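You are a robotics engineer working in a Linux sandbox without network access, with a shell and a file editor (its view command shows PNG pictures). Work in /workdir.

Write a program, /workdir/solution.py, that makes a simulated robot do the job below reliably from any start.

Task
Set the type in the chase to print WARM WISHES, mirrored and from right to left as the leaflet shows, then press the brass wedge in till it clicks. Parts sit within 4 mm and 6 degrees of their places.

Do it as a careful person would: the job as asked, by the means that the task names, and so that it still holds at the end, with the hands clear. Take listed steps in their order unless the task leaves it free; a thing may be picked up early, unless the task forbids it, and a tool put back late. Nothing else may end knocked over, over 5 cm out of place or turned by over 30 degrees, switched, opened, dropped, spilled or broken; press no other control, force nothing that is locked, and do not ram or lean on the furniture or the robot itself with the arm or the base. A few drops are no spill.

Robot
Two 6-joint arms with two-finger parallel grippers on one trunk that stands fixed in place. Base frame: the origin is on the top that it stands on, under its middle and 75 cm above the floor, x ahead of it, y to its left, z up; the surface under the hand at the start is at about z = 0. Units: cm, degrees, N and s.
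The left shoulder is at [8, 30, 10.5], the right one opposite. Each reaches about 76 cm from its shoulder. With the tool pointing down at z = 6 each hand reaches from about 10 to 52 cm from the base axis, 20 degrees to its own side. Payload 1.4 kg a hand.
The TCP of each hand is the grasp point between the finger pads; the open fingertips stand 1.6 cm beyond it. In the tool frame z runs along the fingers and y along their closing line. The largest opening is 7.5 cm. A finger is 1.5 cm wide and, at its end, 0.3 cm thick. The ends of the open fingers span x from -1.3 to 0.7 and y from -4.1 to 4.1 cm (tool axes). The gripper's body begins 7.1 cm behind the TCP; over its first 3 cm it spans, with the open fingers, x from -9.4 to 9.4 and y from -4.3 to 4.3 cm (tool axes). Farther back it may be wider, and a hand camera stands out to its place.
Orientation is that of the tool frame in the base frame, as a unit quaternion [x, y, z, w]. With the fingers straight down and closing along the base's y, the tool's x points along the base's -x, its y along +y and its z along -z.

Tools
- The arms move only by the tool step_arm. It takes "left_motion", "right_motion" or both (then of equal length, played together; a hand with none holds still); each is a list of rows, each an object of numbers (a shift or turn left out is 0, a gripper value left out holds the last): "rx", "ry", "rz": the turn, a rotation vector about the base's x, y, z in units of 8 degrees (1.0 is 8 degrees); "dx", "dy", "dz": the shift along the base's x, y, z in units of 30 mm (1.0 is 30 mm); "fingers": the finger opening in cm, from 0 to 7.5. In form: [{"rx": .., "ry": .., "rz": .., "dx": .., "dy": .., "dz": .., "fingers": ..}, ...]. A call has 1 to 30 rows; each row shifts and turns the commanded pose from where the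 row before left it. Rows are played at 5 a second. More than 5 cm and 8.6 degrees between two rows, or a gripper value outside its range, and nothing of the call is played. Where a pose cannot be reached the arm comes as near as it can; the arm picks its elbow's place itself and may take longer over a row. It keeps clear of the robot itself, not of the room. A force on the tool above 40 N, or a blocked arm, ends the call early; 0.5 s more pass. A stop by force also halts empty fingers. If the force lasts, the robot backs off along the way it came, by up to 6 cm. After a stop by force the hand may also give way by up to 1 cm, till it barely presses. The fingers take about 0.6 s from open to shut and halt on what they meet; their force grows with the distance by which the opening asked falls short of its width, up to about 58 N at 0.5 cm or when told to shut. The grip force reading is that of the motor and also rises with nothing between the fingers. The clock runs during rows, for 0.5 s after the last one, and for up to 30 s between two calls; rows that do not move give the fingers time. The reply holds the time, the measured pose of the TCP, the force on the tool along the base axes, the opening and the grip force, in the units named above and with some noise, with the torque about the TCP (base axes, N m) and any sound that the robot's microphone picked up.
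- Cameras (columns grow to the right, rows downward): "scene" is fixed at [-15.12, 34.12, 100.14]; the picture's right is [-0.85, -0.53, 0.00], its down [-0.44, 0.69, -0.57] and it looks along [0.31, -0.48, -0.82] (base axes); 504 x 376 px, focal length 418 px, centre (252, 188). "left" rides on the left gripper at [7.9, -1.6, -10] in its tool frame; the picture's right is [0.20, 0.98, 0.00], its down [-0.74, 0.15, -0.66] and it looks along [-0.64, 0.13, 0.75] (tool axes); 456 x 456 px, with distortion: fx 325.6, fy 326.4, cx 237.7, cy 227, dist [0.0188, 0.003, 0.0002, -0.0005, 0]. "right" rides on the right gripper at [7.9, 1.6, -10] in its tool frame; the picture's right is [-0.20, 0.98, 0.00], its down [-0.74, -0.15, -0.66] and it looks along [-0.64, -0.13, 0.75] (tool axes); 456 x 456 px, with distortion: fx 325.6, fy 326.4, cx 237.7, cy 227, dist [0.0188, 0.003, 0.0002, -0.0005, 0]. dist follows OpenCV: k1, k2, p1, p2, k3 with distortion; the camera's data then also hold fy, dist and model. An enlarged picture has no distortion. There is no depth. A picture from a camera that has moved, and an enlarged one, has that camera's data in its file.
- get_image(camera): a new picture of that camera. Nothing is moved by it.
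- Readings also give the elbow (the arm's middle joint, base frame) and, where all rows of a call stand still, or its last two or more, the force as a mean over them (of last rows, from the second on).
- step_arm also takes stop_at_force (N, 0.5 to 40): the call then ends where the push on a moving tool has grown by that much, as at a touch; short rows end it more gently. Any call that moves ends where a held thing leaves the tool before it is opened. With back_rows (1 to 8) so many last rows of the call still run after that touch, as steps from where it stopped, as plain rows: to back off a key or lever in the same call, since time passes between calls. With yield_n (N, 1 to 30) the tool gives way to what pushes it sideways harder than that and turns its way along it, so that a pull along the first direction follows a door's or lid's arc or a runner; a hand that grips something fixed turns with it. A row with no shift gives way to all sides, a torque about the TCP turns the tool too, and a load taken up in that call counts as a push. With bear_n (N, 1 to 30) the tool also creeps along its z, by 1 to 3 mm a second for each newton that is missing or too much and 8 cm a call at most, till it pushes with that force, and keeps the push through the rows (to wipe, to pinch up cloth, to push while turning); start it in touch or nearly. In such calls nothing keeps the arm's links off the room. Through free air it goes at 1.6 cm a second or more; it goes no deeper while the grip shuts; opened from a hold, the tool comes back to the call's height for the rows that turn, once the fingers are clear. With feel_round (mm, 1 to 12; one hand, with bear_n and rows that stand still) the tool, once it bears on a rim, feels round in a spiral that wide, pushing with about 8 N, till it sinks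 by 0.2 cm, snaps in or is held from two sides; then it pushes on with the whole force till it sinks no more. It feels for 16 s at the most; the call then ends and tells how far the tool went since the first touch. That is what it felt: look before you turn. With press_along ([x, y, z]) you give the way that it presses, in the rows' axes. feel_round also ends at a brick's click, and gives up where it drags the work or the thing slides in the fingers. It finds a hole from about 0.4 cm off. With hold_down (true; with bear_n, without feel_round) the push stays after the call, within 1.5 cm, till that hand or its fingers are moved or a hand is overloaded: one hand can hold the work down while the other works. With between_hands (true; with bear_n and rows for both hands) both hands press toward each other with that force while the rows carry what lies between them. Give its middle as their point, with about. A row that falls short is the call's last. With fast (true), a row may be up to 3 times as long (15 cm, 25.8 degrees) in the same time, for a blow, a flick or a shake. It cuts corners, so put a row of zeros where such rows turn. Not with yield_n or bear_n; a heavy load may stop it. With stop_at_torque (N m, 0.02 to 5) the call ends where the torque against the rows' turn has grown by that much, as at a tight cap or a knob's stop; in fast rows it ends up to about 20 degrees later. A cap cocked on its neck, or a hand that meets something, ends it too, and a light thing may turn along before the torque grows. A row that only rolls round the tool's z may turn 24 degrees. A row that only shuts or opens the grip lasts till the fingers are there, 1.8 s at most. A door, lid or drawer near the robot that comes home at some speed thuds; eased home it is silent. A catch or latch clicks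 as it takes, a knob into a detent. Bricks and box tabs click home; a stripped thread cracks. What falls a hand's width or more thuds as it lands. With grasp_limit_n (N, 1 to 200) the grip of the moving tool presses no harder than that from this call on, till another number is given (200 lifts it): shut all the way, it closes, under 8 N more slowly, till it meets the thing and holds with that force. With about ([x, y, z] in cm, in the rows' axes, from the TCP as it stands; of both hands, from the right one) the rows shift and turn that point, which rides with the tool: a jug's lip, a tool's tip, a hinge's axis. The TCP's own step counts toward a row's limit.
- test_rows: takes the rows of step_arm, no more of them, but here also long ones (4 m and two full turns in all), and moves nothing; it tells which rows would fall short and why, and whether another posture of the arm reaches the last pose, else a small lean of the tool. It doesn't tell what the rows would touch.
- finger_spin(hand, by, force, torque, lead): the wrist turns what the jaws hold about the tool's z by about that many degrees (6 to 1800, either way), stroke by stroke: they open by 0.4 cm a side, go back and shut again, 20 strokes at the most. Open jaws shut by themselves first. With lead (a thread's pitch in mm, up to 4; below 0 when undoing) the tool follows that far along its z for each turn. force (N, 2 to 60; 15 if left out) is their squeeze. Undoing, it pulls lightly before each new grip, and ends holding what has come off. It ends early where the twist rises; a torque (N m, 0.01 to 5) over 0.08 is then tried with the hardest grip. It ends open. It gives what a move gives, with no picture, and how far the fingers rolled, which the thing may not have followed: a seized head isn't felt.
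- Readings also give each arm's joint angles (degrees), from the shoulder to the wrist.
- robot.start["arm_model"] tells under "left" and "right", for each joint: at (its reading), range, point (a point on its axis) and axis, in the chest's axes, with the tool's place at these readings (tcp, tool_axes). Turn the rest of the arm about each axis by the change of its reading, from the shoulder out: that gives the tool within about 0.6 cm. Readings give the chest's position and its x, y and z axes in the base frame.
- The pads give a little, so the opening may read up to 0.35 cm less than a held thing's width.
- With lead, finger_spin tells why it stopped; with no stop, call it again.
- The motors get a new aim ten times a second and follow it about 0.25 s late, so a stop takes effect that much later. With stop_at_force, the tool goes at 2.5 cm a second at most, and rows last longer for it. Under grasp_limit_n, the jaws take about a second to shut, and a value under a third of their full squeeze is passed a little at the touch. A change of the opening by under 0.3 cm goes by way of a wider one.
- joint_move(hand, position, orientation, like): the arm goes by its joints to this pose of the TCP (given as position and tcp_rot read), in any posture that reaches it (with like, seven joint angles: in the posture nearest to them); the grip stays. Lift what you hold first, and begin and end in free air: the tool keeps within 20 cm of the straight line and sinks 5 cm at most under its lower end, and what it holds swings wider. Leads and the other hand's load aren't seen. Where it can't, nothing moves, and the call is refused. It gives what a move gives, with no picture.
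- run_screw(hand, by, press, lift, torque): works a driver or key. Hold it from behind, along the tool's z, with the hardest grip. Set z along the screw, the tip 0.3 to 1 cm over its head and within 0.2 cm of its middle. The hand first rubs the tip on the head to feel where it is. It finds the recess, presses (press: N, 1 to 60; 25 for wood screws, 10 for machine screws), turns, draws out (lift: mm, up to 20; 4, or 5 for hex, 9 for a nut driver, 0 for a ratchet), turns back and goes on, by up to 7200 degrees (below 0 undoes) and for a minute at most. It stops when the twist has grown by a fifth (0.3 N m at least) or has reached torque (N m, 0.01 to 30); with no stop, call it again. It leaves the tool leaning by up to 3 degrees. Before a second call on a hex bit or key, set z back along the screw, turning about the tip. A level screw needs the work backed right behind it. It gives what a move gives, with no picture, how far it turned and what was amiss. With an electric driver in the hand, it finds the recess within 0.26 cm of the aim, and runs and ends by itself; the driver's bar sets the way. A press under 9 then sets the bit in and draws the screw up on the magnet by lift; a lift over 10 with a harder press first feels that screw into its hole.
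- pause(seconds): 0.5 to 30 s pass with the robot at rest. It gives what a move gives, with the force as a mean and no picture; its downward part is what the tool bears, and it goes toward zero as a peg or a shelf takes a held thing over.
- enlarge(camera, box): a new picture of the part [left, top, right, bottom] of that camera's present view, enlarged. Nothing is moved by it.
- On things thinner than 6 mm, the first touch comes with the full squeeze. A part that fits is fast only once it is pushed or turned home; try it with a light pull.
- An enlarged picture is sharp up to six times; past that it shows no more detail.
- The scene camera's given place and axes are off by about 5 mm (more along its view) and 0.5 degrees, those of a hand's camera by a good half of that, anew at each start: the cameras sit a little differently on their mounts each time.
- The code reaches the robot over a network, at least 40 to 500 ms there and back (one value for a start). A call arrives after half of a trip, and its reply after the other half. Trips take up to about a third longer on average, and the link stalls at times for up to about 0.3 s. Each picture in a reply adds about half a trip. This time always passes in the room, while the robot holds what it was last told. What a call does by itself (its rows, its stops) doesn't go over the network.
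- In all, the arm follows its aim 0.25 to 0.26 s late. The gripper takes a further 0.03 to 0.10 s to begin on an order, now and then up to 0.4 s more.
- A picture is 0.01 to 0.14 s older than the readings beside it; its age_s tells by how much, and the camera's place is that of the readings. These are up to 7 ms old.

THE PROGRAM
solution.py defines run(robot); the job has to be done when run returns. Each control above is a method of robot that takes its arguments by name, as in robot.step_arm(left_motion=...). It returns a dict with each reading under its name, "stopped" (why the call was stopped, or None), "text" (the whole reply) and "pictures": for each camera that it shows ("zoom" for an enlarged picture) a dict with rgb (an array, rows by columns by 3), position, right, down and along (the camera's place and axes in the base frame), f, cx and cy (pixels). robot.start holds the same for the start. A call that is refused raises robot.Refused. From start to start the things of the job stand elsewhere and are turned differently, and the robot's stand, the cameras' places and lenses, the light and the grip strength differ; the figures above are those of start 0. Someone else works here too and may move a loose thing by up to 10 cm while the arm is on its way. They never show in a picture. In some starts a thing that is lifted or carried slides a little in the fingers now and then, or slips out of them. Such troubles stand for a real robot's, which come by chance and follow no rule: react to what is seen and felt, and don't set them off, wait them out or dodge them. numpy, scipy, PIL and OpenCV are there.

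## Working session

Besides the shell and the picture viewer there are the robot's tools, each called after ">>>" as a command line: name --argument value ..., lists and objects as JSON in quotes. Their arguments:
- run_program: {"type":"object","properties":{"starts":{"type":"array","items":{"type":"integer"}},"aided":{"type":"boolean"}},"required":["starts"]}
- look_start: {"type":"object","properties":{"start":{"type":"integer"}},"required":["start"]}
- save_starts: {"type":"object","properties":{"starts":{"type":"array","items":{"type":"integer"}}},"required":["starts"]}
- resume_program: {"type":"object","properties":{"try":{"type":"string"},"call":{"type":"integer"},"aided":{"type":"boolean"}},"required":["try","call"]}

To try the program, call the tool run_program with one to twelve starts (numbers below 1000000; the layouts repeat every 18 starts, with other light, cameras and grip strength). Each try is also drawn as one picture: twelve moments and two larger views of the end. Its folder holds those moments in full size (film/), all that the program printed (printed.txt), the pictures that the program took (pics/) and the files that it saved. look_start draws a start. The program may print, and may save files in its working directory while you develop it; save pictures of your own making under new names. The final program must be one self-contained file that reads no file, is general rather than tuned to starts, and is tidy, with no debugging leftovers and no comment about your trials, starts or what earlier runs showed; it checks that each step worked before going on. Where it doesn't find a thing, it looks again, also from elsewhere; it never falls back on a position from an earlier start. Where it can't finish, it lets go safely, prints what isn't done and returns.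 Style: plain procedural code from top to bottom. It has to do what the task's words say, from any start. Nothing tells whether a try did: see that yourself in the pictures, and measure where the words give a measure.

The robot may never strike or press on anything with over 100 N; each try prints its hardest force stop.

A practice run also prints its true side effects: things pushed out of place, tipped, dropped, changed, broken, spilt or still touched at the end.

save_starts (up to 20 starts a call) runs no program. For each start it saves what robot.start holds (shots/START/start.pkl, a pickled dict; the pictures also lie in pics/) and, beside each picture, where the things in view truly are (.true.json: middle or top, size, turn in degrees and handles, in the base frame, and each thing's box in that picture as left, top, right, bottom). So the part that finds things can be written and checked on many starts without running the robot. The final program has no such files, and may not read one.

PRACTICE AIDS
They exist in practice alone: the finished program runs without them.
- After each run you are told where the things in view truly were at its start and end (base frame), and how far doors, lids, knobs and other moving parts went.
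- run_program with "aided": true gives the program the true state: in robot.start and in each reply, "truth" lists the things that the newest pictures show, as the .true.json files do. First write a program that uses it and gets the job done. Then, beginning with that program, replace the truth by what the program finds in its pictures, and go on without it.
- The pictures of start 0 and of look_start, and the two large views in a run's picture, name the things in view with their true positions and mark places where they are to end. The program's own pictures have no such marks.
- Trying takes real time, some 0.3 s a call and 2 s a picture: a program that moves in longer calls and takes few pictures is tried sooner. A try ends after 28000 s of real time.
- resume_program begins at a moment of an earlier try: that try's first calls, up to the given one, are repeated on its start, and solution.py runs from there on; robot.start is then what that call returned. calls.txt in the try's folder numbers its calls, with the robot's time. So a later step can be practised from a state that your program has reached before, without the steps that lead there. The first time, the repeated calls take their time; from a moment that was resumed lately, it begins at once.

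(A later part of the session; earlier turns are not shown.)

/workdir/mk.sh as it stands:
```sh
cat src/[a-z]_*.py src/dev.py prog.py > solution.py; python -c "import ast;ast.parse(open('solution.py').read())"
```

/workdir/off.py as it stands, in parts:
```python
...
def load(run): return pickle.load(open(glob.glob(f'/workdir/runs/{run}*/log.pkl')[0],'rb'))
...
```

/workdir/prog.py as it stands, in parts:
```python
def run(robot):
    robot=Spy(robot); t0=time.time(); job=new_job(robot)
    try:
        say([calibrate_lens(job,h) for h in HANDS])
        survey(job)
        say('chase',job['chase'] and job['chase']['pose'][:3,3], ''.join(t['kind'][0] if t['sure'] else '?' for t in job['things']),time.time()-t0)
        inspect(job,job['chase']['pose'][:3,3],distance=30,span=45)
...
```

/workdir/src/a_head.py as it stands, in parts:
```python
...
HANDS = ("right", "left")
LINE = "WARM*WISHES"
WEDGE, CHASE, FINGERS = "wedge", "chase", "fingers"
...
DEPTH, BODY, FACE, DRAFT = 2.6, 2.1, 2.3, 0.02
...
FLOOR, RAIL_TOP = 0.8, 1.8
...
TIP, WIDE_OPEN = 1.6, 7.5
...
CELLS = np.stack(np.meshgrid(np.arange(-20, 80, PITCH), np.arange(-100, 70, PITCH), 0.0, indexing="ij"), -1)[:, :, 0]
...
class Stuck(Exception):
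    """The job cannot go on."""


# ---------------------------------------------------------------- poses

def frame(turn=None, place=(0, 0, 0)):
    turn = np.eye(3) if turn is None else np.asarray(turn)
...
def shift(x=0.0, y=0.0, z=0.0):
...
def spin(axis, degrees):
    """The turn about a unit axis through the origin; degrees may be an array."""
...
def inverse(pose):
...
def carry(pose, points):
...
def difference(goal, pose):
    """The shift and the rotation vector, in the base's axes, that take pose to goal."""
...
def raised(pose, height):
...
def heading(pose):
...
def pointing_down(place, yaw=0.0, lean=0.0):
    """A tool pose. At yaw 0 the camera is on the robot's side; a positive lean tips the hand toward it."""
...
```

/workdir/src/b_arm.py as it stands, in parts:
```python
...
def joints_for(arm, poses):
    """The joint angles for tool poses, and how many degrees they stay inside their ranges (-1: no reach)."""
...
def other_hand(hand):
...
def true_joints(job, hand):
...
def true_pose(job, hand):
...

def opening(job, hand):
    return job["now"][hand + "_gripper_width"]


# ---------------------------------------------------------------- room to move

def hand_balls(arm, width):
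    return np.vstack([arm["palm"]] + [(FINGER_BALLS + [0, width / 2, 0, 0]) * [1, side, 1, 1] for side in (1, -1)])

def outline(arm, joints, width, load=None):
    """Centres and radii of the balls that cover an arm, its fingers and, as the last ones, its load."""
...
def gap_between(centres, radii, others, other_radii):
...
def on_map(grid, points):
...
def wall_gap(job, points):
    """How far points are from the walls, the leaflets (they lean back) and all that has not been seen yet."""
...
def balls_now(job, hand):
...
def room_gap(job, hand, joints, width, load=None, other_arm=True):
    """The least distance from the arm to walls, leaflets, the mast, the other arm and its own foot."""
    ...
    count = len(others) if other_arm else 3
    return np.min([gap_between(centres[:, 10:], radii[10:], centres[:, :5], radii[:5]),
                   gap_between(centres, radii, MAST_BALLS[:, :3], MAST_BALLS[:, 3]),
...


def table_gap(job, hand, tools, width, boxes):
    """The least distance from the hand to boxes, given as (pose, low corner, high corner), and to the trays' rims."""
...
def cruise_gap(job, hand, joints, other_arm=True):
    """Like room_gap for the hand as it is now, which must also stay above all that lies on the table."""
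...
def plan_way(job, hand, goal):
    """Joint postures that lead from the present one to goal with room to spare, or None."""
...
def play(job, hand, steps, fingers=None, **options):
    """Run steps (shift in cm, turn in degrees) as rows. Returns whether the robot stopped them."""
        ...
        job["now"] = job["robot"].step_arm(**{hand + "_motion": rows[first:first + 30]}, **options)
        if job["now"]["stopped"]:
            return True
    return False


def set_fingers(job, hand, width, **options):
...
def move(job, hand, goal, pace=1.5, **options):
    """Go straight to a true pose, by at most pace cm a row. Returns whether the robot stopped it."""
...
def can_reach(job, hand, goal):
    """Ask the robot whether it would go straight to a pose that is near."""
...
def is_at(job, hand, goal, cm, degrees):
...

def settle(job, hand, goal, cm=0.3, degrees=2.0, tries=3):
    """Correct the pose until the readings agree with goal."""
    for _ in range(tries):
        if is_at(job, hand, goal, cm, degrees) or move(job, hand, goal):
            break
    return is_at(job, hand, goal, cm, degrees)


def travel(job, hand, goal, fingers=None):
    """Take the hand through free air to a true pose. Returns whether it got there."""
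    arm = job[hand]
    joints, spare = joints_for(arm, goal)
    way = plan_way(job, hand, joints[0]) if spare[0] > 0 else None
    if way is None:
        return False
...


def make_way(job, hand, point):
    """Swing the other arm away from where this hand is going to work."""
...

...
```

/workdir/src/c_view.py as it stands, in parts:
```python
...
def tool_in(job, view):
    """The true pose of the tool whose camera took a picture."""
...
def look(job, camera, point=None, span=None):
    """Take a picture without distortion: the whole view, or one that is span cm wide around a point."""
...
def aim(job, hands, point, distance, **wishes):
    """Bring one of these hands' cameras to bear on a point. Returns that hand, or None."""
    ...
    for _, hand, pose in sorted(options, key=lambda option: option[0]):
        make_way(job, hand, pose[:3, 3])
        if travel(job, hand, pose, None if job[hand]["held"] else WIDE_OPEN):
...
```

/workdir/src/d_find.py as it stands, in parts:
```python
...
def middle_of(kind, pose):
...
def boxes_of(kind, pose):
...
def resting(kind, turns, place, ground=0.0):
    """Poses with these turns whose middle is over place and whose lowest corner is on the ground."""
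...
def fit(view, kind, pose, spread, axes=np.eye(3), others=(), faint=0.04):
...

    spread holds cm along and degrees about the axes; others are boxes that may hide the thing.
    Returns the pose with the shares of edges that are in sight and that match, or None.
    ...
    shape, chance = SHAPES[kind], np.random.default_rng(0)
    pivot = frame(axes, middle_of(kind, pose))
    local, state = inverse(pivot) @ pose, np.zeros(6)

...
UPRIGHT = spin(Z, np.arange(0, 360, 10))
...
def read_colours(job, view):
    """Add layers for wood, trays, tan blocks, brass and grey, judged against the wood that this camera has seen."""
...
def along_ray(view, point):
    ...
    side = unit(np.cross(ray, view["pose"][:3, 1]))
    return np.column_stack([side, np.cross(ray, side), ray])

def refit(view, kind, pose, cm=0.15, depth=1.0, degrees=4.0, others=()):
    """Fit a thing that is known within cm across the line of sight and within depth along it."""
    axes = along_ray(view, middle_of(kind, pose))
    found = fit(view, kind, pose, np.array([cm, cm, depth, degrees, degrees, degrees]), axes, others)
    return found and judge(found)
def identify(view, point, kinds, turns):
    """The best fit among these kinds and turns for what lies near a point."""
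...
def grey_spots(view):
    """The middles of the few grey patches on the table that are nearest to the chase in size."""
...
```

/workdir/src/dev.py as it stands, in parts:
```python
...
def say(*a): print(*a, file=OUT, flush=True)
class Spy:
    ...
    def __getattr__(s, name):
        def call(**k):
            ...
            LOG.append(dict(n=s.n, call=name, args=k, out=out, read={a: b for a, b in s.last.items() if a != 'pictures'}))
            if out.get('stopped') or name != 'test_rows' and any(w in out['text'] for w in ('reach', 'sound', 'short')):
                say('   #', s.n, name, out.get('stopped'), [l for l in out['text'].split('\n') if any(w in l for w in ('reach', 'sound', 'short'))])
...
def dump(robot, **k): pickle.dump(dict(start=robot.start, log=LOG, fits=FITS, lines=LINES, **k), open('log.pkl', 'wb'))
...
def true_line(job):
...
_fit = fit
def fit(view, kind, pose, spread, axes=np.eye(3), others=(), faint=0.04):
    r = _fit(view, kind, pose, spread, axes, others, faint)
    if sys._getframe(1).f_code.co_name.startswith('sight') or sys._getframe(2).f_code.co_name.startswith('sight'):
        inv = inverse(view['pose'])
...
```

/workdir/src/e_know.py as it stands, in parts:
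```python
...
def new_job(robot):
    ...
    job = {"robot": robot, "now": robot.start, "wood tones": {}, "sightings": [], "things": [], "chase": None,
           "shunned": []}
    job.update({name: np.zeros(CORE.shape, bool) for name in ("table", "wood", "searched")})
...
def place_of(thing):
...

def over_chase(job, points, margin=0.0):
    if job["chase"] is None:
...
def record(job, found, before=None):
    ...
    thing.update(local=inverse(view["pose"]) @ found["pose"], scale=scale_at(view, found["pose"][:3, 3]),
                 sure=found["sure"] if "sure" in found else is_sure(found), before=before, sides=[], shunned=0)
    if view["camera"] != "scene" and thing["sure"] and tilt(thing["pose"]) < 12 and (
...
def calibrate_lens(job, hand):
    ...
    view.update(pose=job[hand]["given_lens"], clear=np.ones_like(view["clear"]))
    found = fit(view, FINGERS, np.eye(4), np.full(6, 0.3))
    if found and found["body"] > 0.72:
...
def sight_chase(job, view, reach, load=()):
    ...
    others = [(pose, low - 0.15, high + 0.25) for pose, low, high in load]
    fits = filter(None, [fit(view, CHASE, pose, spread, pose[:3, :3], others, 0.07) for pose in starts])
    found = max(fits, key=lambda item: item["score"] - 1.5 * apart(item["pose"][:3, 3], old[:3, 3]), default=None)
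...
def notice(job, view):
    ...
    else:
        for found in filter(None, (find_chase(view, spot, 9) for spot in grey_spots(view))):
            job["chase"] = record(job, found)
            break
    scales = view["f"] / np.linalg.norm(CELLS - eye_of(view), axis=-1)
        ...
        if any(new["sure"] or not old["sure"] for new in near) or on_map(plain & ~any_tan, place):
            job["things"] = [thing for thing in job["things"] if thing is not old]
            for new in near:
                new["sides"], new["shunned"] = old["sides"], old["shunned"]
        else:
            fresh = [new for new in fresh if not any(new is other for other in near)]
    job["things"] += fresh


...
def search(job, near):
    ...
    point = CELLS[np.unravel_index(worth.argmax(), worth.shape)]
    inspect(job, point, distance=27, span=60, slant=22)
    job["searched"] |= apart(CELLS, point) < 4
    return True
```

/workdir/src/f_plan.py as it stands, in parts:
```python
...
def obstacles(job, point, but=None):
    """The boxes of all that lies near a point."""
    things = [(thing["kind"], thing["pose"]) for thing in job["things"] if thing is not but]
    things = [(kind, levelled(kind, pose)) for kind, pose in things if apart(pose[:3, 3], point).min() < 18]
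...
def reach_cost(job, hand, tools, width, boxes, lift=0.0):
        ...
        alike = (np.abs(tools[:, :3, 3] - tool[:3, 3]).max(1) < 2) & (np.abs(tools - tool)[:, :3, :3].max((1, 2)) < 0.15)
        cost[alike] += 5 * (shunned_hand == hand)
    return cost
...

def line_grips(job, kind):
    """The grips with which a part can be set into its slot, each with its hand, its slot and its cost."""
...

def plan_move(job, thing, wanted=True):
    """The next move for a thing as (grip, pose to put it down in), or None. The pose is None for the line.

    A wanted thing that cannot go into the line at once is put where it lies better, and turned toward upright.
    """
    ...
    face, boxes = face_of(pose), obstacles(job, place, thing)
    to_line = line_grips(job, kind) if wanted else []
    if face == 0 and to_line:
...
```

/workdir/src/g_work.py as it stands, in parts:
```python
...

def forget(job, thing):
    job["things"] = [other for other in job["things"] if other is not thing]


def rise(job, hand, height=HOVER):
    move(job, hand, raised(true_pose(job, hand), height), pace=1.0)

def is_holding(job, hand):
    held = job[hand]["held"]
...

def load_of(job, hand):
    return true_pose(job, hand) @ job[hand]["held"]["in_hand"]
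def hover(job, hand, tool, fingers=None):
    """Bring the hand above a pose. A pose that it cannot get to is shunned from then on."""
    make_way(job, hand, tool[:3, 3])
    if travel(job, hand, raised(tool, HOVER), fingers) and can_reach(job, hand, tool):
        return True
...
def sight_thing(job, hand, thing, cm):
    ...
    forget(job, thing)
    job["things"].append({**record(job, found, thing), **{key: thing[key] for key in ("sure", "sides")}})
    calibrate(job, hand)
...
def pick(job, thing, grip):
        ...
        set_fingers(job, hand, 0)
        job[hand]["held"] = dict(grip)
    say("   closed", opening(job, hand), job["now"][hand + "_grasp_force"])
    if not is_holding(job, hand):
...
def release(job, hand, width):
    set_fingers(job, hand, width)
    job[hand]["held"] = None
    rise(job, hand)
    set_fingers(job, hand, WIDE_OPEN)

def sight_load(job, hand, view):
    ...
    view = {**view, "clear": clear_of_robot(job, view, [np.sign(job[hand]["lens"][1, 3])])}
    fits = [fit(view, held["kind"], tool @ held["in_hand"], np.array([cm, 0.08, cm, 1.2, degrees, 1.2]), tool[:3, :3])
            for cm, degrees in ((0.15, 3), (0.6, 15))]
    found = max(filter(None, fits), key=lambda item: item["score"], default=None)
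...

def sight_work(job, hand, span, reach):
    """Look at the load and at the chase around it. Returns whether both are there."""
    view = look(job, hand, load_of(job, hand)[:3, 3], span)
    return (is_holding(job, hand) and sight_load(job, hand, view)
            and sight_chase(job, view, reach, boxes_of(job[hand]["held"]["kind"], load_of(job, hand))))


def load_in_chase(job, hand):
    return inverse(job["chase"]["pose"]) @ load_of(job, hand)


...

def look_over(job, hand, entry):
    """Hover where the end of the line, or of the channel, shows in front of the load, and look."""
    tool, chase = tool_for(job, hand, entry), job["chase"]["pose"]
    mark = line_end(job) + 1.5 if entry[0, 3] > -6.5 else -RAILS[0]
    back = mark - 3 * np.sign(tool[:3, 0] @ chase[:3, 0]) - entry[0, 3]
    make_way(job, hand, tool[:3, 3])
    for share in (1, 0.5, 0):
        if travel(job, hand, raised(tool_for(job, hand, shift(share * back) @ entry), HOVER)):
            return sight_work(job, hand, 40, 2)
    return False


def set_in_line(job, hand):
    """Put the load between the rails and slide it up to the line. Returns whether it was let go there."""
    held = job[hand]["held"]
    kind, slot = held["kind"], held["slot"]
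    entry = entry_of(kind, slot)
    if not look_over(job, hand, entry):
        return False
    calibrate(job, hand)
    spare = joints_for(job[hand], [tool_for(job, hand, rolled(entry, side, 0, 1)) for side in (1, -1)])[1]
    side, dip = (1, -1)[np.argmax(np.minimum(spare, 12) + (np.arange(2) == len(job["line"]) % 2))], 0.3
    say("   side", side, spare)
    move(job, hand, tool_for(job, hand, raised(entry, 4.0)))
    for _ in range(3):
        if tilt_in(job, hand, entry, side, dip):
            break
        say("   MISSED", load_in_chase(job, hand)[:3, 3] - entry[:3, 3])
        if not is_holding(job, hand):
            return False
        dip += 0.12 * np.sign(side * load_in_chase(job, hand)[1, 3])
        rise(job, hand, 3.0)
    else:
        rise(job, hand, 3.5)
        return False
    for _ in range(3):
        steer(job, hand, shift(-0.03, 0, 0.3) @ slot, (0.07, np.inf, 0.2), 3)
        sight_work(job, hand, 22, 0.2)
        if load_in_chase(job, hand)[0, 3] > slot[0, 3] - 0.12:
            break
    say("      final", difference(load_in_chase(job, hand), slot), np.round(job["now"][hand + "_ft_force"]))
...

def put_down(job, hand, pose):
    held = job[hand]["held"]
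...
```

View /workdir/pics/a.png

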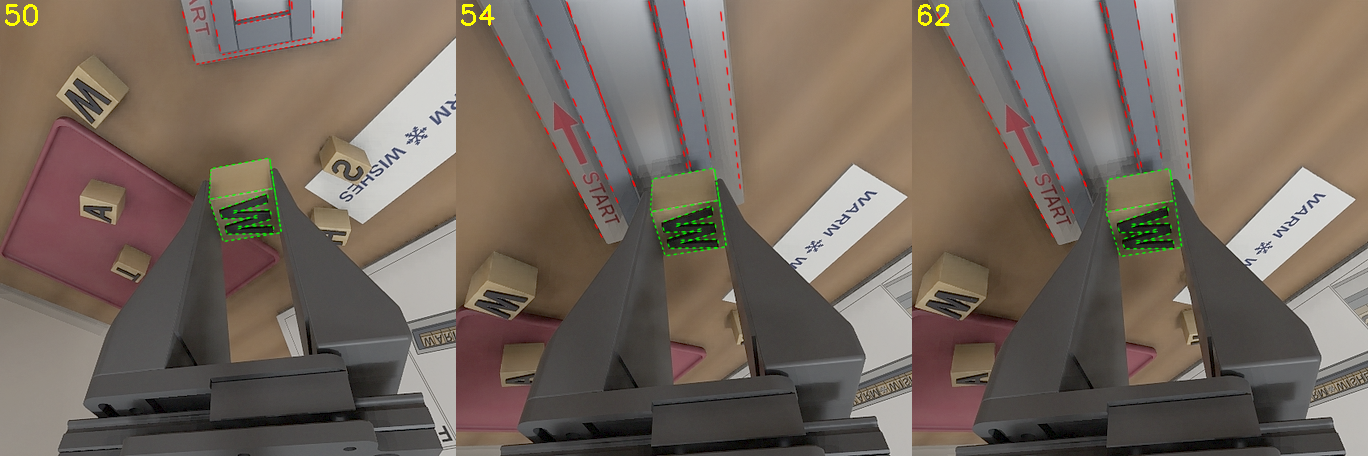

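```bash
cd /workdir && cat off.py | head -40 | cut -c1-220; cat > t28.py <<'E'
from off import *
d=load(sys.argv[1]); job=d['job']; kind=sys.argv[2]; set_line(job,job['line'])
t=max([t for t in job['things'] if t['kind']==kind and t['sure']],key=lambda t:t['score'])
print([(x['kind'],x['sure'],np.round(place_of(x),1).tolist()) for x in job['things'] if apart(place_of(x),place_of(t))<14])
pose=levelled(kind,t['pose']); print('heading',heading(pose),'face',face_of(pose),'room',on_map(job['room'],place_of(t)))
boxes=obstacles(job,place_of(t),t)
for g in any_grips(kind,face_of(pose)):
    h=g['hand']; tool=(pose@inverse(g['in_hand']))[None]; w=g['width']+SPREAD
    j,s=joints_for(job[h],tool); j2,s2=joints_for(job[h],raised(tool,HOVER))
    if min(s[0],s2[0])>-0.5:
        c,r=outline(job[h],j,w); o,orad=balls_now(job,other_hand(h))
        print(h,g['lean'],'%4.0f'%heading(tool[0]),'table %.1f'%table_gap(job,h,tool,w,boxes)[0],'spare %.0f %.0f'%(s[0],s2[0]),'own %.1f'%gap_between(c[:,10:],r[10:],c[:,:5],r[:5])[0],'oth %.1f'%(gap_between(c,r,o[:3],orad[:3])[0]-.5),'wall %.1f'%(wall_gap(job,c[:,4:])-r[4:]).min(),'hover %.1f'%room_gap(job,h,j2,w,other_arm=False)[0])
print(free_spots(job,place_of(t))[:3])
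E
python t28.py 015_start11 '*'; python t28.py 015_start17 I
```

```text
import pickle,glob,time,sys,os
for _f in sorted(glob.glob('/workdir/src/[a-z]_*.py')): exec(compile(open(_f).read(),_f,'exec'))
from mont import mont
np.set_printoptions(precision=2, suppress=True, linewidth=200)
def load(run): return pickle.load(open(glob.glob(f'/workdir/runs/{run}*/log.pkl')[0],'rb'))
def kind_of(name):
    if name.startswith('letter'): return name.split()[1].upper()
    return {'snowflake block':'*','brass wedge':WEDGE,'type chase':CHASE}.get(name)
class Fake:
    def __init__(s,start): s.start=start
def job_of(start):
    if 'new_job' in globals(): return new_job(Fake(start))
    job={'robot':Fake(start),'now':start}
    for h in HANDS: job[h]=arm_from(start,h)
    return job
def view_in(job,l):
    job['now']=l['read']; p=list(l['out']['pictures'].values())[0]
    v=view_of(job,l['args']['camera'],p); v['rgb']=p['rgb']; v['n']=l['n']; v['truth']=l['out'].get('truth'); return v
def views(run):
    d=load(run); job=job_of(d['start'])
    return job,[view_in(job,l) for l in d['log'] if l['out'].get('pictures')]
RUNS=['009_start%d'%s for s in (20,33,22,23,25,31,35,28)]
def show(ims,cols,size=None): cv2.imwrite('/workdir/pics/a.png',mont([i[...,::-1] if i.ndim==3 else i for i in ims],cols,size))

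def draw(im,view,kind,pose,col,k=1,others=()):
    P,H,seen=(x[0] for x in edges_seen(kind,pose[None],eye_of(view)))
    for o,lo,hi in others: seen&=~hidden(carry(inverse(o),P),carry(inverse(o),eye_of(view)),[(lo,hi)])
    seen&=sample(view,'clear',P[None])[0]>.99
    for p,h in zip(P[seen],H[seen]):
        a,b=(((project(view,p+s*h*.45)+.5)*k-.5)*16 for s in(1,-1)); cv2.line(im,a.astype(int).tolist(),b.astype(int).tolist(),col,1,cv2.LINE_AA,4)
def bright(rgb,k=1):
    im=(255*(rgb/255.)**.6).astype(np.uint8); return cv2.resize(im,None,fx=k,fy=k,interpolation=cv2.INTER_CUBIC)
[('*', np.True_, [14.4, -33.6, 0.9]), ('S', np.True_, [11.7, -44.5, 1.6])]
heading -115.32043521843367 face 0 room 23.5
right 0   65 table 2.2 spare 22 9 own -1.7 oth 42.7 wall 8.0 hover -0.4
right 14   65 table 2.3 spare 19 6 own -1.5 oth 48.5 wall 7.8 hover -0.5
right -12   65 table 2.2 spare 23 9 own -1.5 oth 43.2 wall 6.8 hover -0.2
right -24   65 table 1.4 spare 24 8 own -1.1 oth 47.6 wall 5.6 hover -0.1
right -31   65 table 0.1 spare 24 7 own -0.8 oth 50.8 wall 5.1 hover -0.1
right 0 -115 table 2.2 spare 22 9 own -1.7 oth 49.0 wall 4.0 hover -0.5
right 14 -115 table 2.3 spare 20 6 own -1.8 oth 48.2 wall 7.8 hover -0.6
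right -12 -115 table 2.2 spare 24 9 own -1.2 oth 47.7 wall 1.5 hover -0.2
right 26 -115 table 2.3 spare 6 0 own -1.2 oth 44.0 wall 7.8 hover -0.6
right -24 -115 table 1.3 spare 25 8 own -0.4 oth 44.5 wall 2.7 hover -0.0
right -31 -115 table 0.3 spare 25 8 own 0.2 oth 42.9 wall 4.9 hover 0.1
right 0  155 table 2.2 spare 26 15 own -1.9 oth 49.8 wall 7.9 hover -0.9
right 14  155 table 2.3 spare 21 17 own -2.8 oth 47.8 wall 8.0 hover -2.1
right -12  155 table 2.2 spare 27 11 own -1.8 oth 51.1 wall 6.3 hover 0.4
right 26  155 table 2.3 spare 17 18 own -3.1 oth 47.3 wall 7.9 hover -2.8
right -24  155 table 0.9 spare 23 8 own -0.9 oth 51.1 wall 5.9 hover 0.4
right 36  155 table 2.3 spare 3 13 own -2.1 oth 49.0 wall 7.8 hover -2.5
right -31  155 table -0.2 spare 21 6 own -0.2 oth 51.1 wall 7.4 hover 0.5
[[ 15.5  -0.5   0. ]
 [ 33.5 -15.5   0. ]
 [ 15.5  -5.5   0. ]]
[('I', np.True_, [24.0, 39.5, 1.2])]
heading 89.20309064374635 face 0 room 1.0
left 0  -91 table 2.3 spare 37 22 own 9.6 oth 49.5 wall -9.9 hover -8.4
left 14  -91 table 2.3 spare 37 25 own 8.7 oth 48.4 wall -6.5 hover -5.9
left 26  -91 table 2.3 spare 34 26 own 8.0 oth 48.6 wall -4.9 hover -4.7
left 36  -91 table 2.3 spare 32 26 own 7.6 oth 48.8 wall -2.9 hover -2.9
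left 43  -91 table 2.3 spare 27 24 own 7.5 oth 48.6 wall -0.9 hover -0.9
left 0  179 table 2.3 spare 37 22 own 4.9 oth 49.3 wall -5.9 hover -6.2
left 14  179 table 2.3 spare 36 31 own 2.6 oth 48.0 wall -6.9 hover -6.9
left -12  179 table 2.3 spare 28 14 own 6.1 oth 49.2 wall -4.9 hover -5.1
left 26  179 table 2.3 spare 27 37 own 1.8 oth 45.0 wall -4.9 hover -4.5
left -24  179 table 2.0 spare 19 6 own 6.8 oth 49.1 wall -4.5 hover -4.5
left 36  179 table 2.3 spare 21 34 own 2.1 oth 41.8 wall -4.2 hover -3.4
left -31  179 table 1.6 spare 14 1 own 6.5 oth 49.1 wall -4.5 hover -4.5
left 43  179 table 2.3 spare 16 29 own 2.9 oth 39.2 wall -3.4 hover -1.9
left 0   89 table 2.3 spare 15 15 own 6.9 oth 48.8 wall -1.7 hover -0.4
left 14   89 table 2.3 spare 3 3 own 7.3 oth 49.1 wall -6.4 hover -6.4
left -12   89 table 2.3 spare 26 23 own 6.9 oth 48.7 wall -1.3 hover 0.6
left -24   89 table 2.0 spare 29 24 own 7.5 oth 48.3 wall -0.8 hover 0.6
left -31   89 table 1.6 spare 28 25 own 7.8 oth 47.1 wall 0.2 hover 0.7
[[28.5  9.   0. ]
 [24.5  6.   0. ]
 [29.5  4.   0. ]]
```

```bash
cd /workdir && grep -B2 -A0 "hover failed" runs/015_start17/out.txt | cut -c1-420; python - <<'E'
from off import *
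d=load('015_start17'); job=d['job']
for l in d['log']:
    if l['call']=='test_rows' and 'short' in l['out']['text']:
        r=l['read']; h=list(l['args'])[0].split('_')[0]; row=list(l['args'].values())[0][0]
        job['now']=r; p=true_pose(job,h); g=shift(row['dx']*3,row['dy']*3,row['dz']*3)@p
        j,s=joints_for(job[h],g); c,rr=outline(job[h],j,4.3)
        G=np.linalg.norm(c[0,10:,None]-c[0,None,:5],axis=-1)-rr[10:,None]-rr[:5]; i=np.unravel_index(G.argmin(),G.shape)
        print(l['n'],h,g[:3,3],j[0],s,G.min(),i,c[0,10+i[0]],rr[10+i[0]])
E
```

```text
TRUE chase [20.5, -1.5, 0.9] -44.0:  W(9.8,-0.1,2.0,y0,t0) A(7.5,0.0,2.0,y0,t0) R(5.5,-0.1,2.0,y0,t0)
===== M 157 left 43 camera side -1.0 True 242.29860091209412
   hover failed [-0.03 -0.05  0.33 -0.73 -0.33 -0.72]
pick failed
===== M 162 right -31 camera side 1.0 True 253.6792356967926
   hover failed [ 0.3  -0.01 -0.08 -0.1  -0.31  0.65]
pick failed
===== M 166 left 43 camera side -1.0 True 260.0641098022461
   hover failed [-0.03 -0.16 -0.21 -0.15  0.04 -0.69]
159 left [ 12.53 -20.62   3.19] [ 78.92  30.6   94.31  15.31  73.9  -17.63] [71.09] 23.93940560609251 (np.int64(1), np.int64(4)) [ 14.41 -12.92  23.38] 4.0
164 right [ 12.5  -21.04   3.11] [ 66.04  10.09 130.51  70.3   95.64  -8.76] [19.86] 0.32347356373674563 (np.int64(9), np.int64(2)) [ 10.47 -22.36  16.94] 1.8
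169 left [ 12.   -20.55   2.77] [ 79.57  30.31  96.08  13.22  74.12 -17.77] [71.32] 23.752187560104627 (np.int64(1), np.int64(4)) [ 13.85 -12.67  22.89] 4.0
```

```bash
cd /workdir && python - <<'E'
from off import *
d=load('015_start17'); job=d['job']
for l in d['log']:
    if l['call']=='test_rows' and ('short' in l['out']['text'] or 165<l['n']<180): print(l['n'],l['out']['text'][-420:], np.round(l['read']['left_position']), np.round(l['read']['right_position']))
E
grep "=====" runs/015_start17/out.txt | sed -n 7,8p
```

```text
159 left hand would fall short: row 1 (row 1: the arm would meet the robot's body; short by 3.4 cm and 1.0 degrees; no clear posture reaches the last pose from here) [ 13. -21.  10.] [ 27. -30.  14.]
164 right hand would fall short: row 1 (row 1: the arm would meet the robot's body; short by 4.4 cm and 0.0 degrees; another posture of the arm reaches the last pose) [20. 15. 13.] [ 12. -20.   9.]
169 left hand would fall short: row 1 (row 1: the arm would meet the robot's body; short by 4.1 cm and 0.0 degrees; no clear posture reaches the last pose from here) [ 12. -21.  10.] [ 27. -30.  13.]
174 every row is in reach [20. 15. 13.] [ 13. -21.   9.]
===== M 166 left 43 camera side -1.0 True 260.0641098022461
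===== M 172 right -12 camera side 1.0 [ 17. -10.] 271.80474162101746
```

```bash
cd /workdir && python - <<'E'
import re
def sub(f,a,b,n=1):
    s=open('src/'+f).read(); assert s.count(a)>=1,(f,a); assert n!=1 or s.count(a)==1,(f,a,s.count(a)); open('src/'+f,'w').write(s.replace(a,b))
def cut(f,start,end,new):
    s=open('src/'+f).read(); i=s.index(start); j=s.index(end,i+1) if end else len(s); open('src/'+f,'w').write(s[:i]+new+s[j:])
open('ed.py','w').write('''def sub(f,a,b,n=1):
    s=open('/workdir/src/'+f).read(); assert s.count(a)>=1,(f,a); assert n!=1 or s.count(a)==1,(f,a,s.count(a)); open('/workdir/src/'+f,'w').write(s.replace(a,b))
def cut(f,start,end,new):
    s=open('/workdir/src/'+f).read(); i=s.index(start); j=s.index(end,i+1) if end else len(s); open('/workdir/src/'+f,'w').write(s[:i]+new+s[j:])
''')
sub('a_head.py','''    """The job cannot go on."""
''','''    """The job cannot go on."""


class Slipped(Exception):
    """A part has left the fingers."""
''')
sub('b_arm.py','''gap_between(centres[:, 10:], radii[10:], centres[:, :5], radii[:5]),''','''gap_between(centres[:, 10:], radii[10:], centres[:, :5], radii[:5]) + 1.0,''')
sub('b_arm.py','''def opening(job, hand):
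    return job["now"][hand + "_gripper_width"]
''','''def opening(job, hand):
    return job["now"][hand + "_gripper_width"]


def is_holding(job, hand):
    held = job[hand]["held"]
    return held is not None and -0.4 < opening(job, hand) - held["width"] < 0.15
''')
sub('b_arm.py','''        if job["now"]["stopped"]:
''','''        if job[hand]["held"] and opening(job, hand) < job[hand]["held"]["width"] - 0.5:
            raise Slipped
        if job["now"]["stopped"]:
''')
cut('b_arm.py','def settle(','def travel(','''def settle(job, hand, goal, cm=0.3, degrees=2.0, tries=3):
    """Correct the pose until the readings agree with goal. Where something is in the way, the push is taken back."""
    for _ in range(tries):
        before = difference(goal, true_pose(job, hand))
        if is_at(job, hand, goal, cm, degrees) or move(job, hand, goal):
            break
        after = difference(goal, true_pose(job, hand))
        if np.linalg.norm(after[:3]) > max(0.7, 0.75 * np.linalg.norm(before[:3])):
            play(job, hand, [-(before + after / 2) / 3] * 3)
            return False
    return is_at(job, hand, goal, cm, degrees)


''')
sub('b_arm.py','''    way = plan_way(job, hand, joints[0]) if spare[0] > 0 else None
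''','''    clear = spare[0] > 0 and room_gap(job, hand, joints, min(opening(job, hand), fingers or WIDE_OPEN))[0] > -0.6
    way = plan_way(job, hand, joints[0]) if clear else None
''')
cut('b_arm.py','def make_way(',None,'''def make_way(job, hand, goal):
    """Take the other arm away from the postures by which this arm goes to a pose."""
    other = other_hand(hand)
    arm, now = job[other], true_joints(job, other)
    postures = np.linspace(true_joints(job, hand), joints_for(job[hand], goal)[0][0], 6)[1:]
    lane, lane_radii = outline(job[hand], postures, WIDE_OPEN)

    def distance(joints):
        centres, radii = outline(arm, joints, WIDE_OPEN)
        return np.minimum(gap_between(centres[:, 4:], radii[4:], lane.reshape(-1, 3), np.tile(lane_radii, 5)), 10)

    stands = ((20, 13, 0), (26, 13, 0), (35, 13, 0), (22, 22, 25), (30, 30, 45))
    poses = np.array([shift(*arm["points"][0, :2]) @ spin(Z, swing) @ pointing_down((reach, 0, height), lean=lean)
                      for swing, (reach, height, lean) in product(range(-105, 106, 15), stands)])
    joints, spare = joints_for(arm, poses)
    gain = distance(joints) - distance(now) - np.abs(joints - now).max(1) / 40
    gain[(spare < 4) | (cruise_gap(job, other, joints) < 1.5)] = 0
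    for index in np.argsort(-gain)[:6]:
        if gain[index] < 1.5 or travel(job, other, poses[index]):
            break


''')
sub('c_view.py','make_way(job, hand, pose[:3, 3])','make_way(job, hand, pose)')
sub('d_find.py','def fit(view, kind, pose, spread, axes=np.eye(3), others=(), faint=0.04):','def fit(view, kind, pose, spread, pivot, others=(), faint=0.04):')
sub('d_find.py','spread holds cm along and degrees about the axes; others','spread holds cm along and degrees about the axes of the pose pivot; others')
sub('d_find.py','''    pivot = frame(axes, middle_of(kind, pose))
''','')
sub('d_find.py','return np.column_stack([side, np.cross(ray, side), ray])','return frame(np.column_stack([side, np.cross(ray, side), ray]), point)')
sub('d_find.py','''    axes = along_ray(view, middle_of(kind, pose))
    found = fit(view, kind, pose, np.array([cm, cm, depth, degrees, degrees, degrees]), axes, others)''','''    pivot = along_ray(view, middle_of(kind, pose))
    found = fit(view, kind, pose, np.array([cm, cm, depth, degrees, degrees, degrees]), pivot, others)''')
sub('e_know.py','np.full(6, 0.3))','np.full(6, 0.3), np.eye(4))')
sub('e_know.py','''    fits = filter(None, [fit(view, CHASE, pose, spread, pose[:3, :3], others, 0.07) for pose in starts])''','''    nearest = shift(np.clip(carry(inverse(old), tool_in(job, view)[:3, 3])[0], -10, 10), 0, FLOOR)
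    fits = filter(None, [fit(view, CHASE, pose, spread, pose @ nearest, others, 0.07) for pose in starts])''')
sub('e_know.py','sides=[], shunned=0','looks=0')
sub('e_know.py','new["sides"], new["shunned"] = old["sides"], old["shunned"]','new["looks"] = old["looks"]')
sub('e_know.py','''           "shunned": []}''','''           "shunned": [], "lost at": None}''')
sub('f_plan.py','cost[alike] += 5 *','cost[alike] += 10 *')
sub('f_plan.py','def plan_move(job, thing, wanted=True):','def plan_move(job, thing):')
sub('f_plan.py','A wanted thing that','A thing that')
sub('f_plan.py','line_grips(job, kind) if wanted else []','line_grips(job, kind)')
sub('f_plan.py','''if thing is not but]''','''if thing is not but and (thing["sure"] or thing["scale"] > 15)]''')
cut('g_work.py','def is_holding(','def load_of(','')
cut('g_work.py','def forget(','def rise(','')
sub('e_know.py','def over_chase(','''def forget(job, thing):
    job["things"] = [other for other in job["things"] if other is not thing]


def over_chase(''')
sub('e_know.py','''            job["things"] = [thing for thing in job["things"] if thing is not old]''','''            forget(job, old)''')
sub('g_work.py','''    make_way(job, hand, tool[:3, 3])
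    if travel''','''    make_way(job, hand, tool)
    if travel''')
sub('g_work.py','("sure", "sides")','("sure", "looks")')
sub('g_work.py','''    set_fingers(job, hand, width)
    job[hand]["held"] = None
''','''    job[hand]["held"] = None
    set_fingers(job, hand, width)
''')
sub('g_work.py','''        job[hand]["held"] = dict(grip)
''','''        job[hand]["held"] = dict(grip)
''')
sub('g_work.py','''    fits = [fit(view, held["kind"], tool @ held["in_hand"], np.array([cm, 0.08, cm, 1.2, degrees, 1.2]), tool[:3, :3])
''','''    pivot = frame(tool[:3, :3], middle_of(held["kind"], tool @ held["in_hand"]))
    fits = [fit(view, held["kind"], tool @ held["in_hand"], np.array([cm, 0.08, cm, 1.2, degrees, 1.2]), pivot)
''')
cut('g_work.py','def sight_work(','def load_in_chase(','''def sight_work(job, hand, span, reach):
    """Look at the load and at the chase around it. Returns whether both are there."""
    view = look(job, hand, load_of(job, hand)[:3, 3], span)
    if not (is_holding(job, hand) and sight_load(job, hand, view)):
        return False
    load = boxes_of(job[hand]["held"]["kind"], load_of(job, hand))
    return sight_chase(job, view, reach, load) or sight_chase(job, view, 2 * reach, load)


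''')
cut('g_work.py','def look_over(','def put_down(','''def look_over(job, hand, entry):
    """Hover where the end of the line, or of the channel, shows in front of the load, and look."""
    tool, chase = tool_for(job, hand, entry), job["chase"]["pose"]
    mark = min(line_end(job) + 1.5, 9.5) if entry[0, 3] > -6.5 else -10.0
    back = mark - 2.5 * np.sign(tool[:3, 0] @ chase[:3, 0]) - entry[0, 3]
    make_way(job, hand, tool)
    for share in (1, 0.5, 0):
        if travel(job, hand, raised(tool_for(job, hand, shift(share * back) @ entry), HOVER)):
            return sight_work(job, hand, 40, 2)
    job["shunned"].append((hand, tool))
    return False


def lower_in(job, hand, entry):
    """Bring the load down between the rails. Returns whether it is there."""
    tool = tool_for(job, hand, entry)
    if (reach_cost(job, hand, tool[None], DEPTH + 0.8, obstacles(job, tool[:3, 3]), 0.6)[0] == np.inf
            or not can_reach(job, hand, tool)):
        say("   no room to set it")
        job["shunned"].append((hand, tool))
        return False
    spare = joints_for(job[hand], [tool_for(job, hand, rolled(entry, side, 0, 1)) for side in (1, -1)])[1]
    side, dip = (1, -1)[np.argmax(np.minimum(spare, 12) + (np.arange(2) == len(job["line"]) % 2))], 0.3
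    say("   side", side, spare)
    move(job, hand, tool_for(job, hand, raised(entry, 4.0)))
    for _ in range(4):
        if tilt_in(job, hand, entry, side, dip):
            return True
        say("   MISSED", load_in_chase(job, hand)[:3, 3] - entry[:3, 3])
        dip = np.clip(dip + 0.12 * np.sign(side * load_in_chase(job, hand)[1, 3]), 0.15, 0.55)
        rise(job, hand, FLOOR + 3.5 - load_in_chase(job, hand)[2, 3])
    rise(job, hand, 3.5)
    return False


def slide_up(job, hand, slot):
    """Slide the load along the channel to its slot and stand it on the floor."""
    for _ in range(3):
        steer(job, hand, shift(-0.03, 0, 0.3) @ slot, (0.07, np.inf, 0.2), 3)
        sight_work(job, hand, 22, 0.2)
        if abs(load_in_chase(job, hand)[0, 3] - slot[0, 3]) < 0.12:
            break
    say("      final", difference(load_in_chase(job, hand), slot), np.round(job["now"][hand + "_ft_force"]))
    lead(job, hand, [slot, raised(slot, FLOOR - load_in_chase(job, hand)[2, 3])])


def seat_of(job, view, kind, slot):
    """How a part sits near a slot, in the chase's frame; None unless it stands between the rails there."""
    chase = job["chase"]["pose"]
    found = fit(view, kind, chase @ slot, np.array([0.25, 0.15, 0.25, 2, 2, 2]), chase @ raised(slot, BODY), boxes_of(CHASE, chase))
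    if found is None:
        return None
    seat = inverse(chase) @ found["pose"]
    miss = np.abs(difference(seat, slot))
    say("   seat", f2(found), difference(seat, slot))
    return seat if found["body"] > 0.45 and found["score"] > 0 and (miss < (0.8, 0.3, 0.5, 7, 7, 6)).all() else None


def set_in_line(job, hand):
    """Put the load into its slot. Returns whether it is seen to stand there; else it is held still or lies astray."""
    kind, slot = (job[hand]["held"][key] for key in ("kind", "slot"))
    entry = entry_of(kind, slot)
    if not look_over(job, hand, entry):
        return False
    calibrate(job, hand)
    if not lower_in(job, hand, entry):
        return False
    slide_up(job, hand, slot)
    if kind == WEDGE:
        press(job, hand)
    release(job, hand, DEPTH + 1.0)
    view = look(job, hand, carry(job["chase"]["pose"], slot[:3, 3]), 22)
    if sight_chase(job, view, 0.4, boxes_of(kind, job["chase"]["pose"] @ slot)) and seat_of(job, view, kind, slot) is not None:
        set_line(job, job["line"] + [(kind, slot)])
        return True
    lose(job, carry(job["chase"]["pose"], slot[:3, 3]))
    return False


def press(job, hand):
    for force in (10, 20, 30):
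        play(job, hand, np.zeros((12, 6)), bear_n=force, press_along=[0, 0, -1])
        say("   PRESS", force, load_in_chase(job, hand)[:3, 3], job["now"][hand + "_ft_force"], job["now"]["text"].split("chest axes")[-1])
        if "click" in job["now"]["text"]:
            return True
    return False


''')
s=open('src/g_work.py').read().rstrip()+'''


def set_aside(job, hand):
    """Put the load down on bare wood, on the face that is lowest now."""
    held, load = job[hand]["held"], load_of(job, hand)
    spots = np.repeat(free_spots(job, load[:3, 3]), 12, axis=0)
    poses = resting(held["kind"], spin(Z, np.arange(len(spots)) * 30.0) @ FACES[face_of(load)], spots)
    costs = grip_costs(job, [held], poses, obstacles(job, spots))[0] + np.arange(len(spots)) / 150
    if not any(put_down(job, hand, poses[index]) for index in np.argsort(costs)[:6] if costs[index] < np.inf):
        raise Stuck("there is no room to put a part down")


'''
open('src/g_work.py','w').write(s)
s=open('src/e_know.py').read().rstrip()+'''


def lose(job, point):
    """Note that a part has got away near a point, so that the table around it is searched again."""
    job["searched"] &= apart(CELLS, point) > 14
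    job["lost at"] = point * (X + Y)


def examine(job, thing):
    """Look at a thing from near: from above, and then from its sides in turn. One that is not there is forgotten."""
    place, turn = place_of(thing), thing["looks"] % 5
    level = thing["pose"][:3, np.abs(thing["pose"][2, :3]).argmin()]
    toward = spin(Z, np.degrees(np.arctan2(level[1], level[0])) % 90 + 90 * turn)[:3, 0]
    thing["looks"] += 1
    hand = inspect(job, place, **({"slant": 45, "toward": toward} if turn and not thing["sure"] else {}))
    if any(other is thing for other in job["things"]) and (hand and not thing["sure"] or thing["looks"] > 2):
        forget(job, thing)
    if thing["sure"] and not any(other["kind"] == thing["kind"] and apart(place_of(other), place) < 4 for other in job["things"]):
        lose(job, place)


def take_for_hidden(job, thing, kind):
    """Try whether a block that shows no glyph from any side is of this kind, lying on its face."""
    place = place_of(thing)
    thing["looks"] += 1
    hand = aim(job, HANDS, place, 20, slant=30)
    if hand:
        view = look(job, hand, place, 12)
        read_colours(job, view)
        found = identify(view, place, [kind], UPRIGHT @ spin(X, 180))
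        say("   hidden", f2(found, ("sight", "body", "score", "tan")))
        if found and found["body"] > 0.66 and found["tan"] > 0.6:
            forget(job, thing)
            job["things"].append({**record(job, found), "sure": True})


def locate(job, kind):
    """A thing of this kind that a hand's camera has seen from near. The table is searched three times for it."""
    rounds = 0
    for _ in range(80):
        near = job["chase"]["pose"][:3, 3] if job["lost at"] is None else job["lost at"]
        sure = [thing for thing in job["things"] if thing["sure"] and thing["kind"] == kind]
        unsure = [thing for thing in job["things"] if not thing["sure"] and thing["looks"] < 6]
        if sure:
            thing = min(sure, key=lambda item: item["looks"] - min(item["score"], 6))
            if thing["camera"] != "scene" and thing["scale"] > 18:
                return thing
            say("   examine", kind, place_of(thing), thing["score"], thing["scale"])
            examine(job, thing)
        elif unsure:
            thing = min(unsure, key=lambda item: apart(place_of(item), near) / 10 - item["score"])
            say("   examine unsure", thing["kind"], place_of(thing), thing["score"], thing["looks"])
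            take_for_hidden(job, thing, kind) if thing["looks"] == 5 else examine(job, thing)
        elif not search(job, near):
            rounds += 1
            if rounds == 3:
                break
            job["searched"][:] = False
            job["things"] = [thing for thing in job["things"] if thing["sure"]]
            if rounds == 1:
                survey(job)
    raise Stuck(f"no part {kind} is to be found")


def locate_chase(job, hands=HANDS):
    """Find the chase, and see from above which end is which."""
    for attempt in range(12):
        if job["chase"] is None:
            search(job, np.array([28.0, 0, 0])) or survey(job)
            continue
        old = job["chase"]
        old["sure"] = False
        inspect(job, old["pose"][:3, 3], hands, distance=30, span=45, slant=15 + 10 * (attempt % 3))
        if job["chase"]["sure"]:
            return
        if job["chase"] is old and attempt % 2:
            lose(job, old["pose"][:3, 3])
            job["chase"] = None
        hands = HANDS
    raise Stuck("the chase is not to be found")


'''
open('src/e_know.py','w').write(s)
sub('e_know.py','''        for found in filter(None, (find_chase(view, spot, 9) for spot in grey_spots(view))):
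            job["chase"] = record(job, found)
            break''','''        spots = ([job["chase"]["pose"][:3, 3]] if job["chase"] else []) + grey_spots(view)
        for found in filter(None, (find_chase(view, spot, 9) for spot in spots)):
            job["chase"] = record(job, found)
            break''')
sub('e_know.py','''    inspect(job, point, distance=27, span=60, slant=22)
''','''    say("   search", point)
    inspect(job, point, distance=27, span=60, slant=22)
''')
open('src/h_run.py','w').write('''# ---------------------------------------------------------------- the job

def prepare(job):
    """Learn the cameras' mounts, the table and the chase."""
    for hand in HANDS:
        for _ in range(3):
            if calibrate_lens(job, hand):
                break
            say("lens failed", hand)
            move(job, hand, shift(-3, 0, 1) @ true_pose(job, hand))
    survey(job)
    say("chase", job["chase"] and job["chase"]["pose"][:3, 3], "".join(t["kind"][0] if t["sure"] else "?" for t in job["things"]))
    locate_chase(job)


def recover(job, hand):
    """Open a hand that has lost its part, and look where the part fell."""
    place = true_pose(job, hand)[:3, 3] * (X + Y)
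    say("   SLIPPED", place)
    job[hand]["held"] = None
    rise(job, hand, max(0.0, 10 - true_pose(job, hand)[2, 3]))
    set_fingers(job, hand, WIDE_OPEN)
    lose(job, place)
    inspect(job, place, distance=24, span=24)


def handle(job, thing, grip, put):
    """Take a thing and set it into the line, or put it down in a pose. Returns whether it is in the line."""
    hand, place = grip["hand"], place_of(thing)
    if not pick(job, thing, grip):
        say("   pick failed")
        lose(job, place)
        inspect(job, place, span=22)
    elif put is not None:
        put_down(job, hand, put) or set_aside(job, hand)
    elif set_in_line(job, hand):
        return True
    else:
        say("   set failed")
        if job[hand]["held"]:
            set_aside(job, hand)
        locate_chase(job, [hand])
    return False


def set_part(job, kind):
    """Bring the next part into the line."""
    job["lost at"] = None
    for _ in range(25):
        thing = locate(job, kind)
        plan = plan_move(job, thing)
        if plan is None:
            say("   no plan", kind, place_of(thing))
            thing["looks"] += 1
            search(job, place_of(thing)) or inspect(job, place_of(thing), distance=27, span=60)
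            continue
        say("=====", kind, job["robot"].n, plan[0]["hand"], plan[0]["lean"], "cam", np.sign(plan[0]["in_hand"][0, 0]), "face", face_of(thing["pose"]), place_of(thing), plan[1] is None or (plan[1][:2, 3], face_of(plan[1])), round(job["now"]["clock"]))
        try:
            if handle(job, thing, *plan):
                say("TRUE", true_line(job))
                return
        except Slipped:
            recover(job, plan[0]["hand"])
    raise Stuck(f"part {kind} would not go into the line")


def work(job):
    prepare(job)
    for kind in (*LINE, WEDGE):
        set_part(job, kind)
''')
sub('dev.py','def fit(view, kind, pose, spread, axes=np.eye(3), others=(), faint=0.04):','def fit(view, kind, pose, spread, axes, others=(), faint=0.04):')
sub('dev.py',"startswith('sight') or","startswith(('sight','seat')) or")
sub('dev.py',"('reach', 'sound', 'short')","('reach', 'ound', 'short', 'click')",2)
open('prog.py','w').write('''def run(robot):
    robot=Spy(robot); t0=time.time(); job=new_job(robot)
    try: work(job)
    except Exception as e: say(traceback.format_exc()); print('CRASH',repr(e))
    dump(robot,job={k:v for k,v in job.items() if k not in('robot',)}); print(round(time.time()-t0))
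''')
open('sm.sh','w').write('''for d in runs/$1*; do echo $d; grep -E "=====|MISSED|TRUE|failed|#|Stuck|Error|no |SLIP|PRESS|unsure|search|hidden|LINE" $d/out.txt | cut -c1-420 | awk '/TRUE/{l=$0;next} /=====/{if($0~/True/){printf "%s%s%s ", $2,substr($4,1,1),$5; next}} /search/{printf "(s) ";next} /unsure/{printf "(u) "; next} /MISSED/{printf "MISS ";next} {printf "\\n%s\\n", substr($0,1,150)}END{print ""; print l}' | grep -v '^$'; done
''')
E
sh mk.sh; python -m pyflakes solution.py 2>/dev/null | head
```

```text
(no output)
```

```bash
cd /workdir && python - <<'E'
from ed import *
sub('e_know.py','''    job["things"] += fresh
''','''    job["things"] = [thing for thing in job["things"] + fresh if not in_line(job, place_of(thing), 0.2)]
''')
E
sh mk.sh
```

```text
(no output)
```

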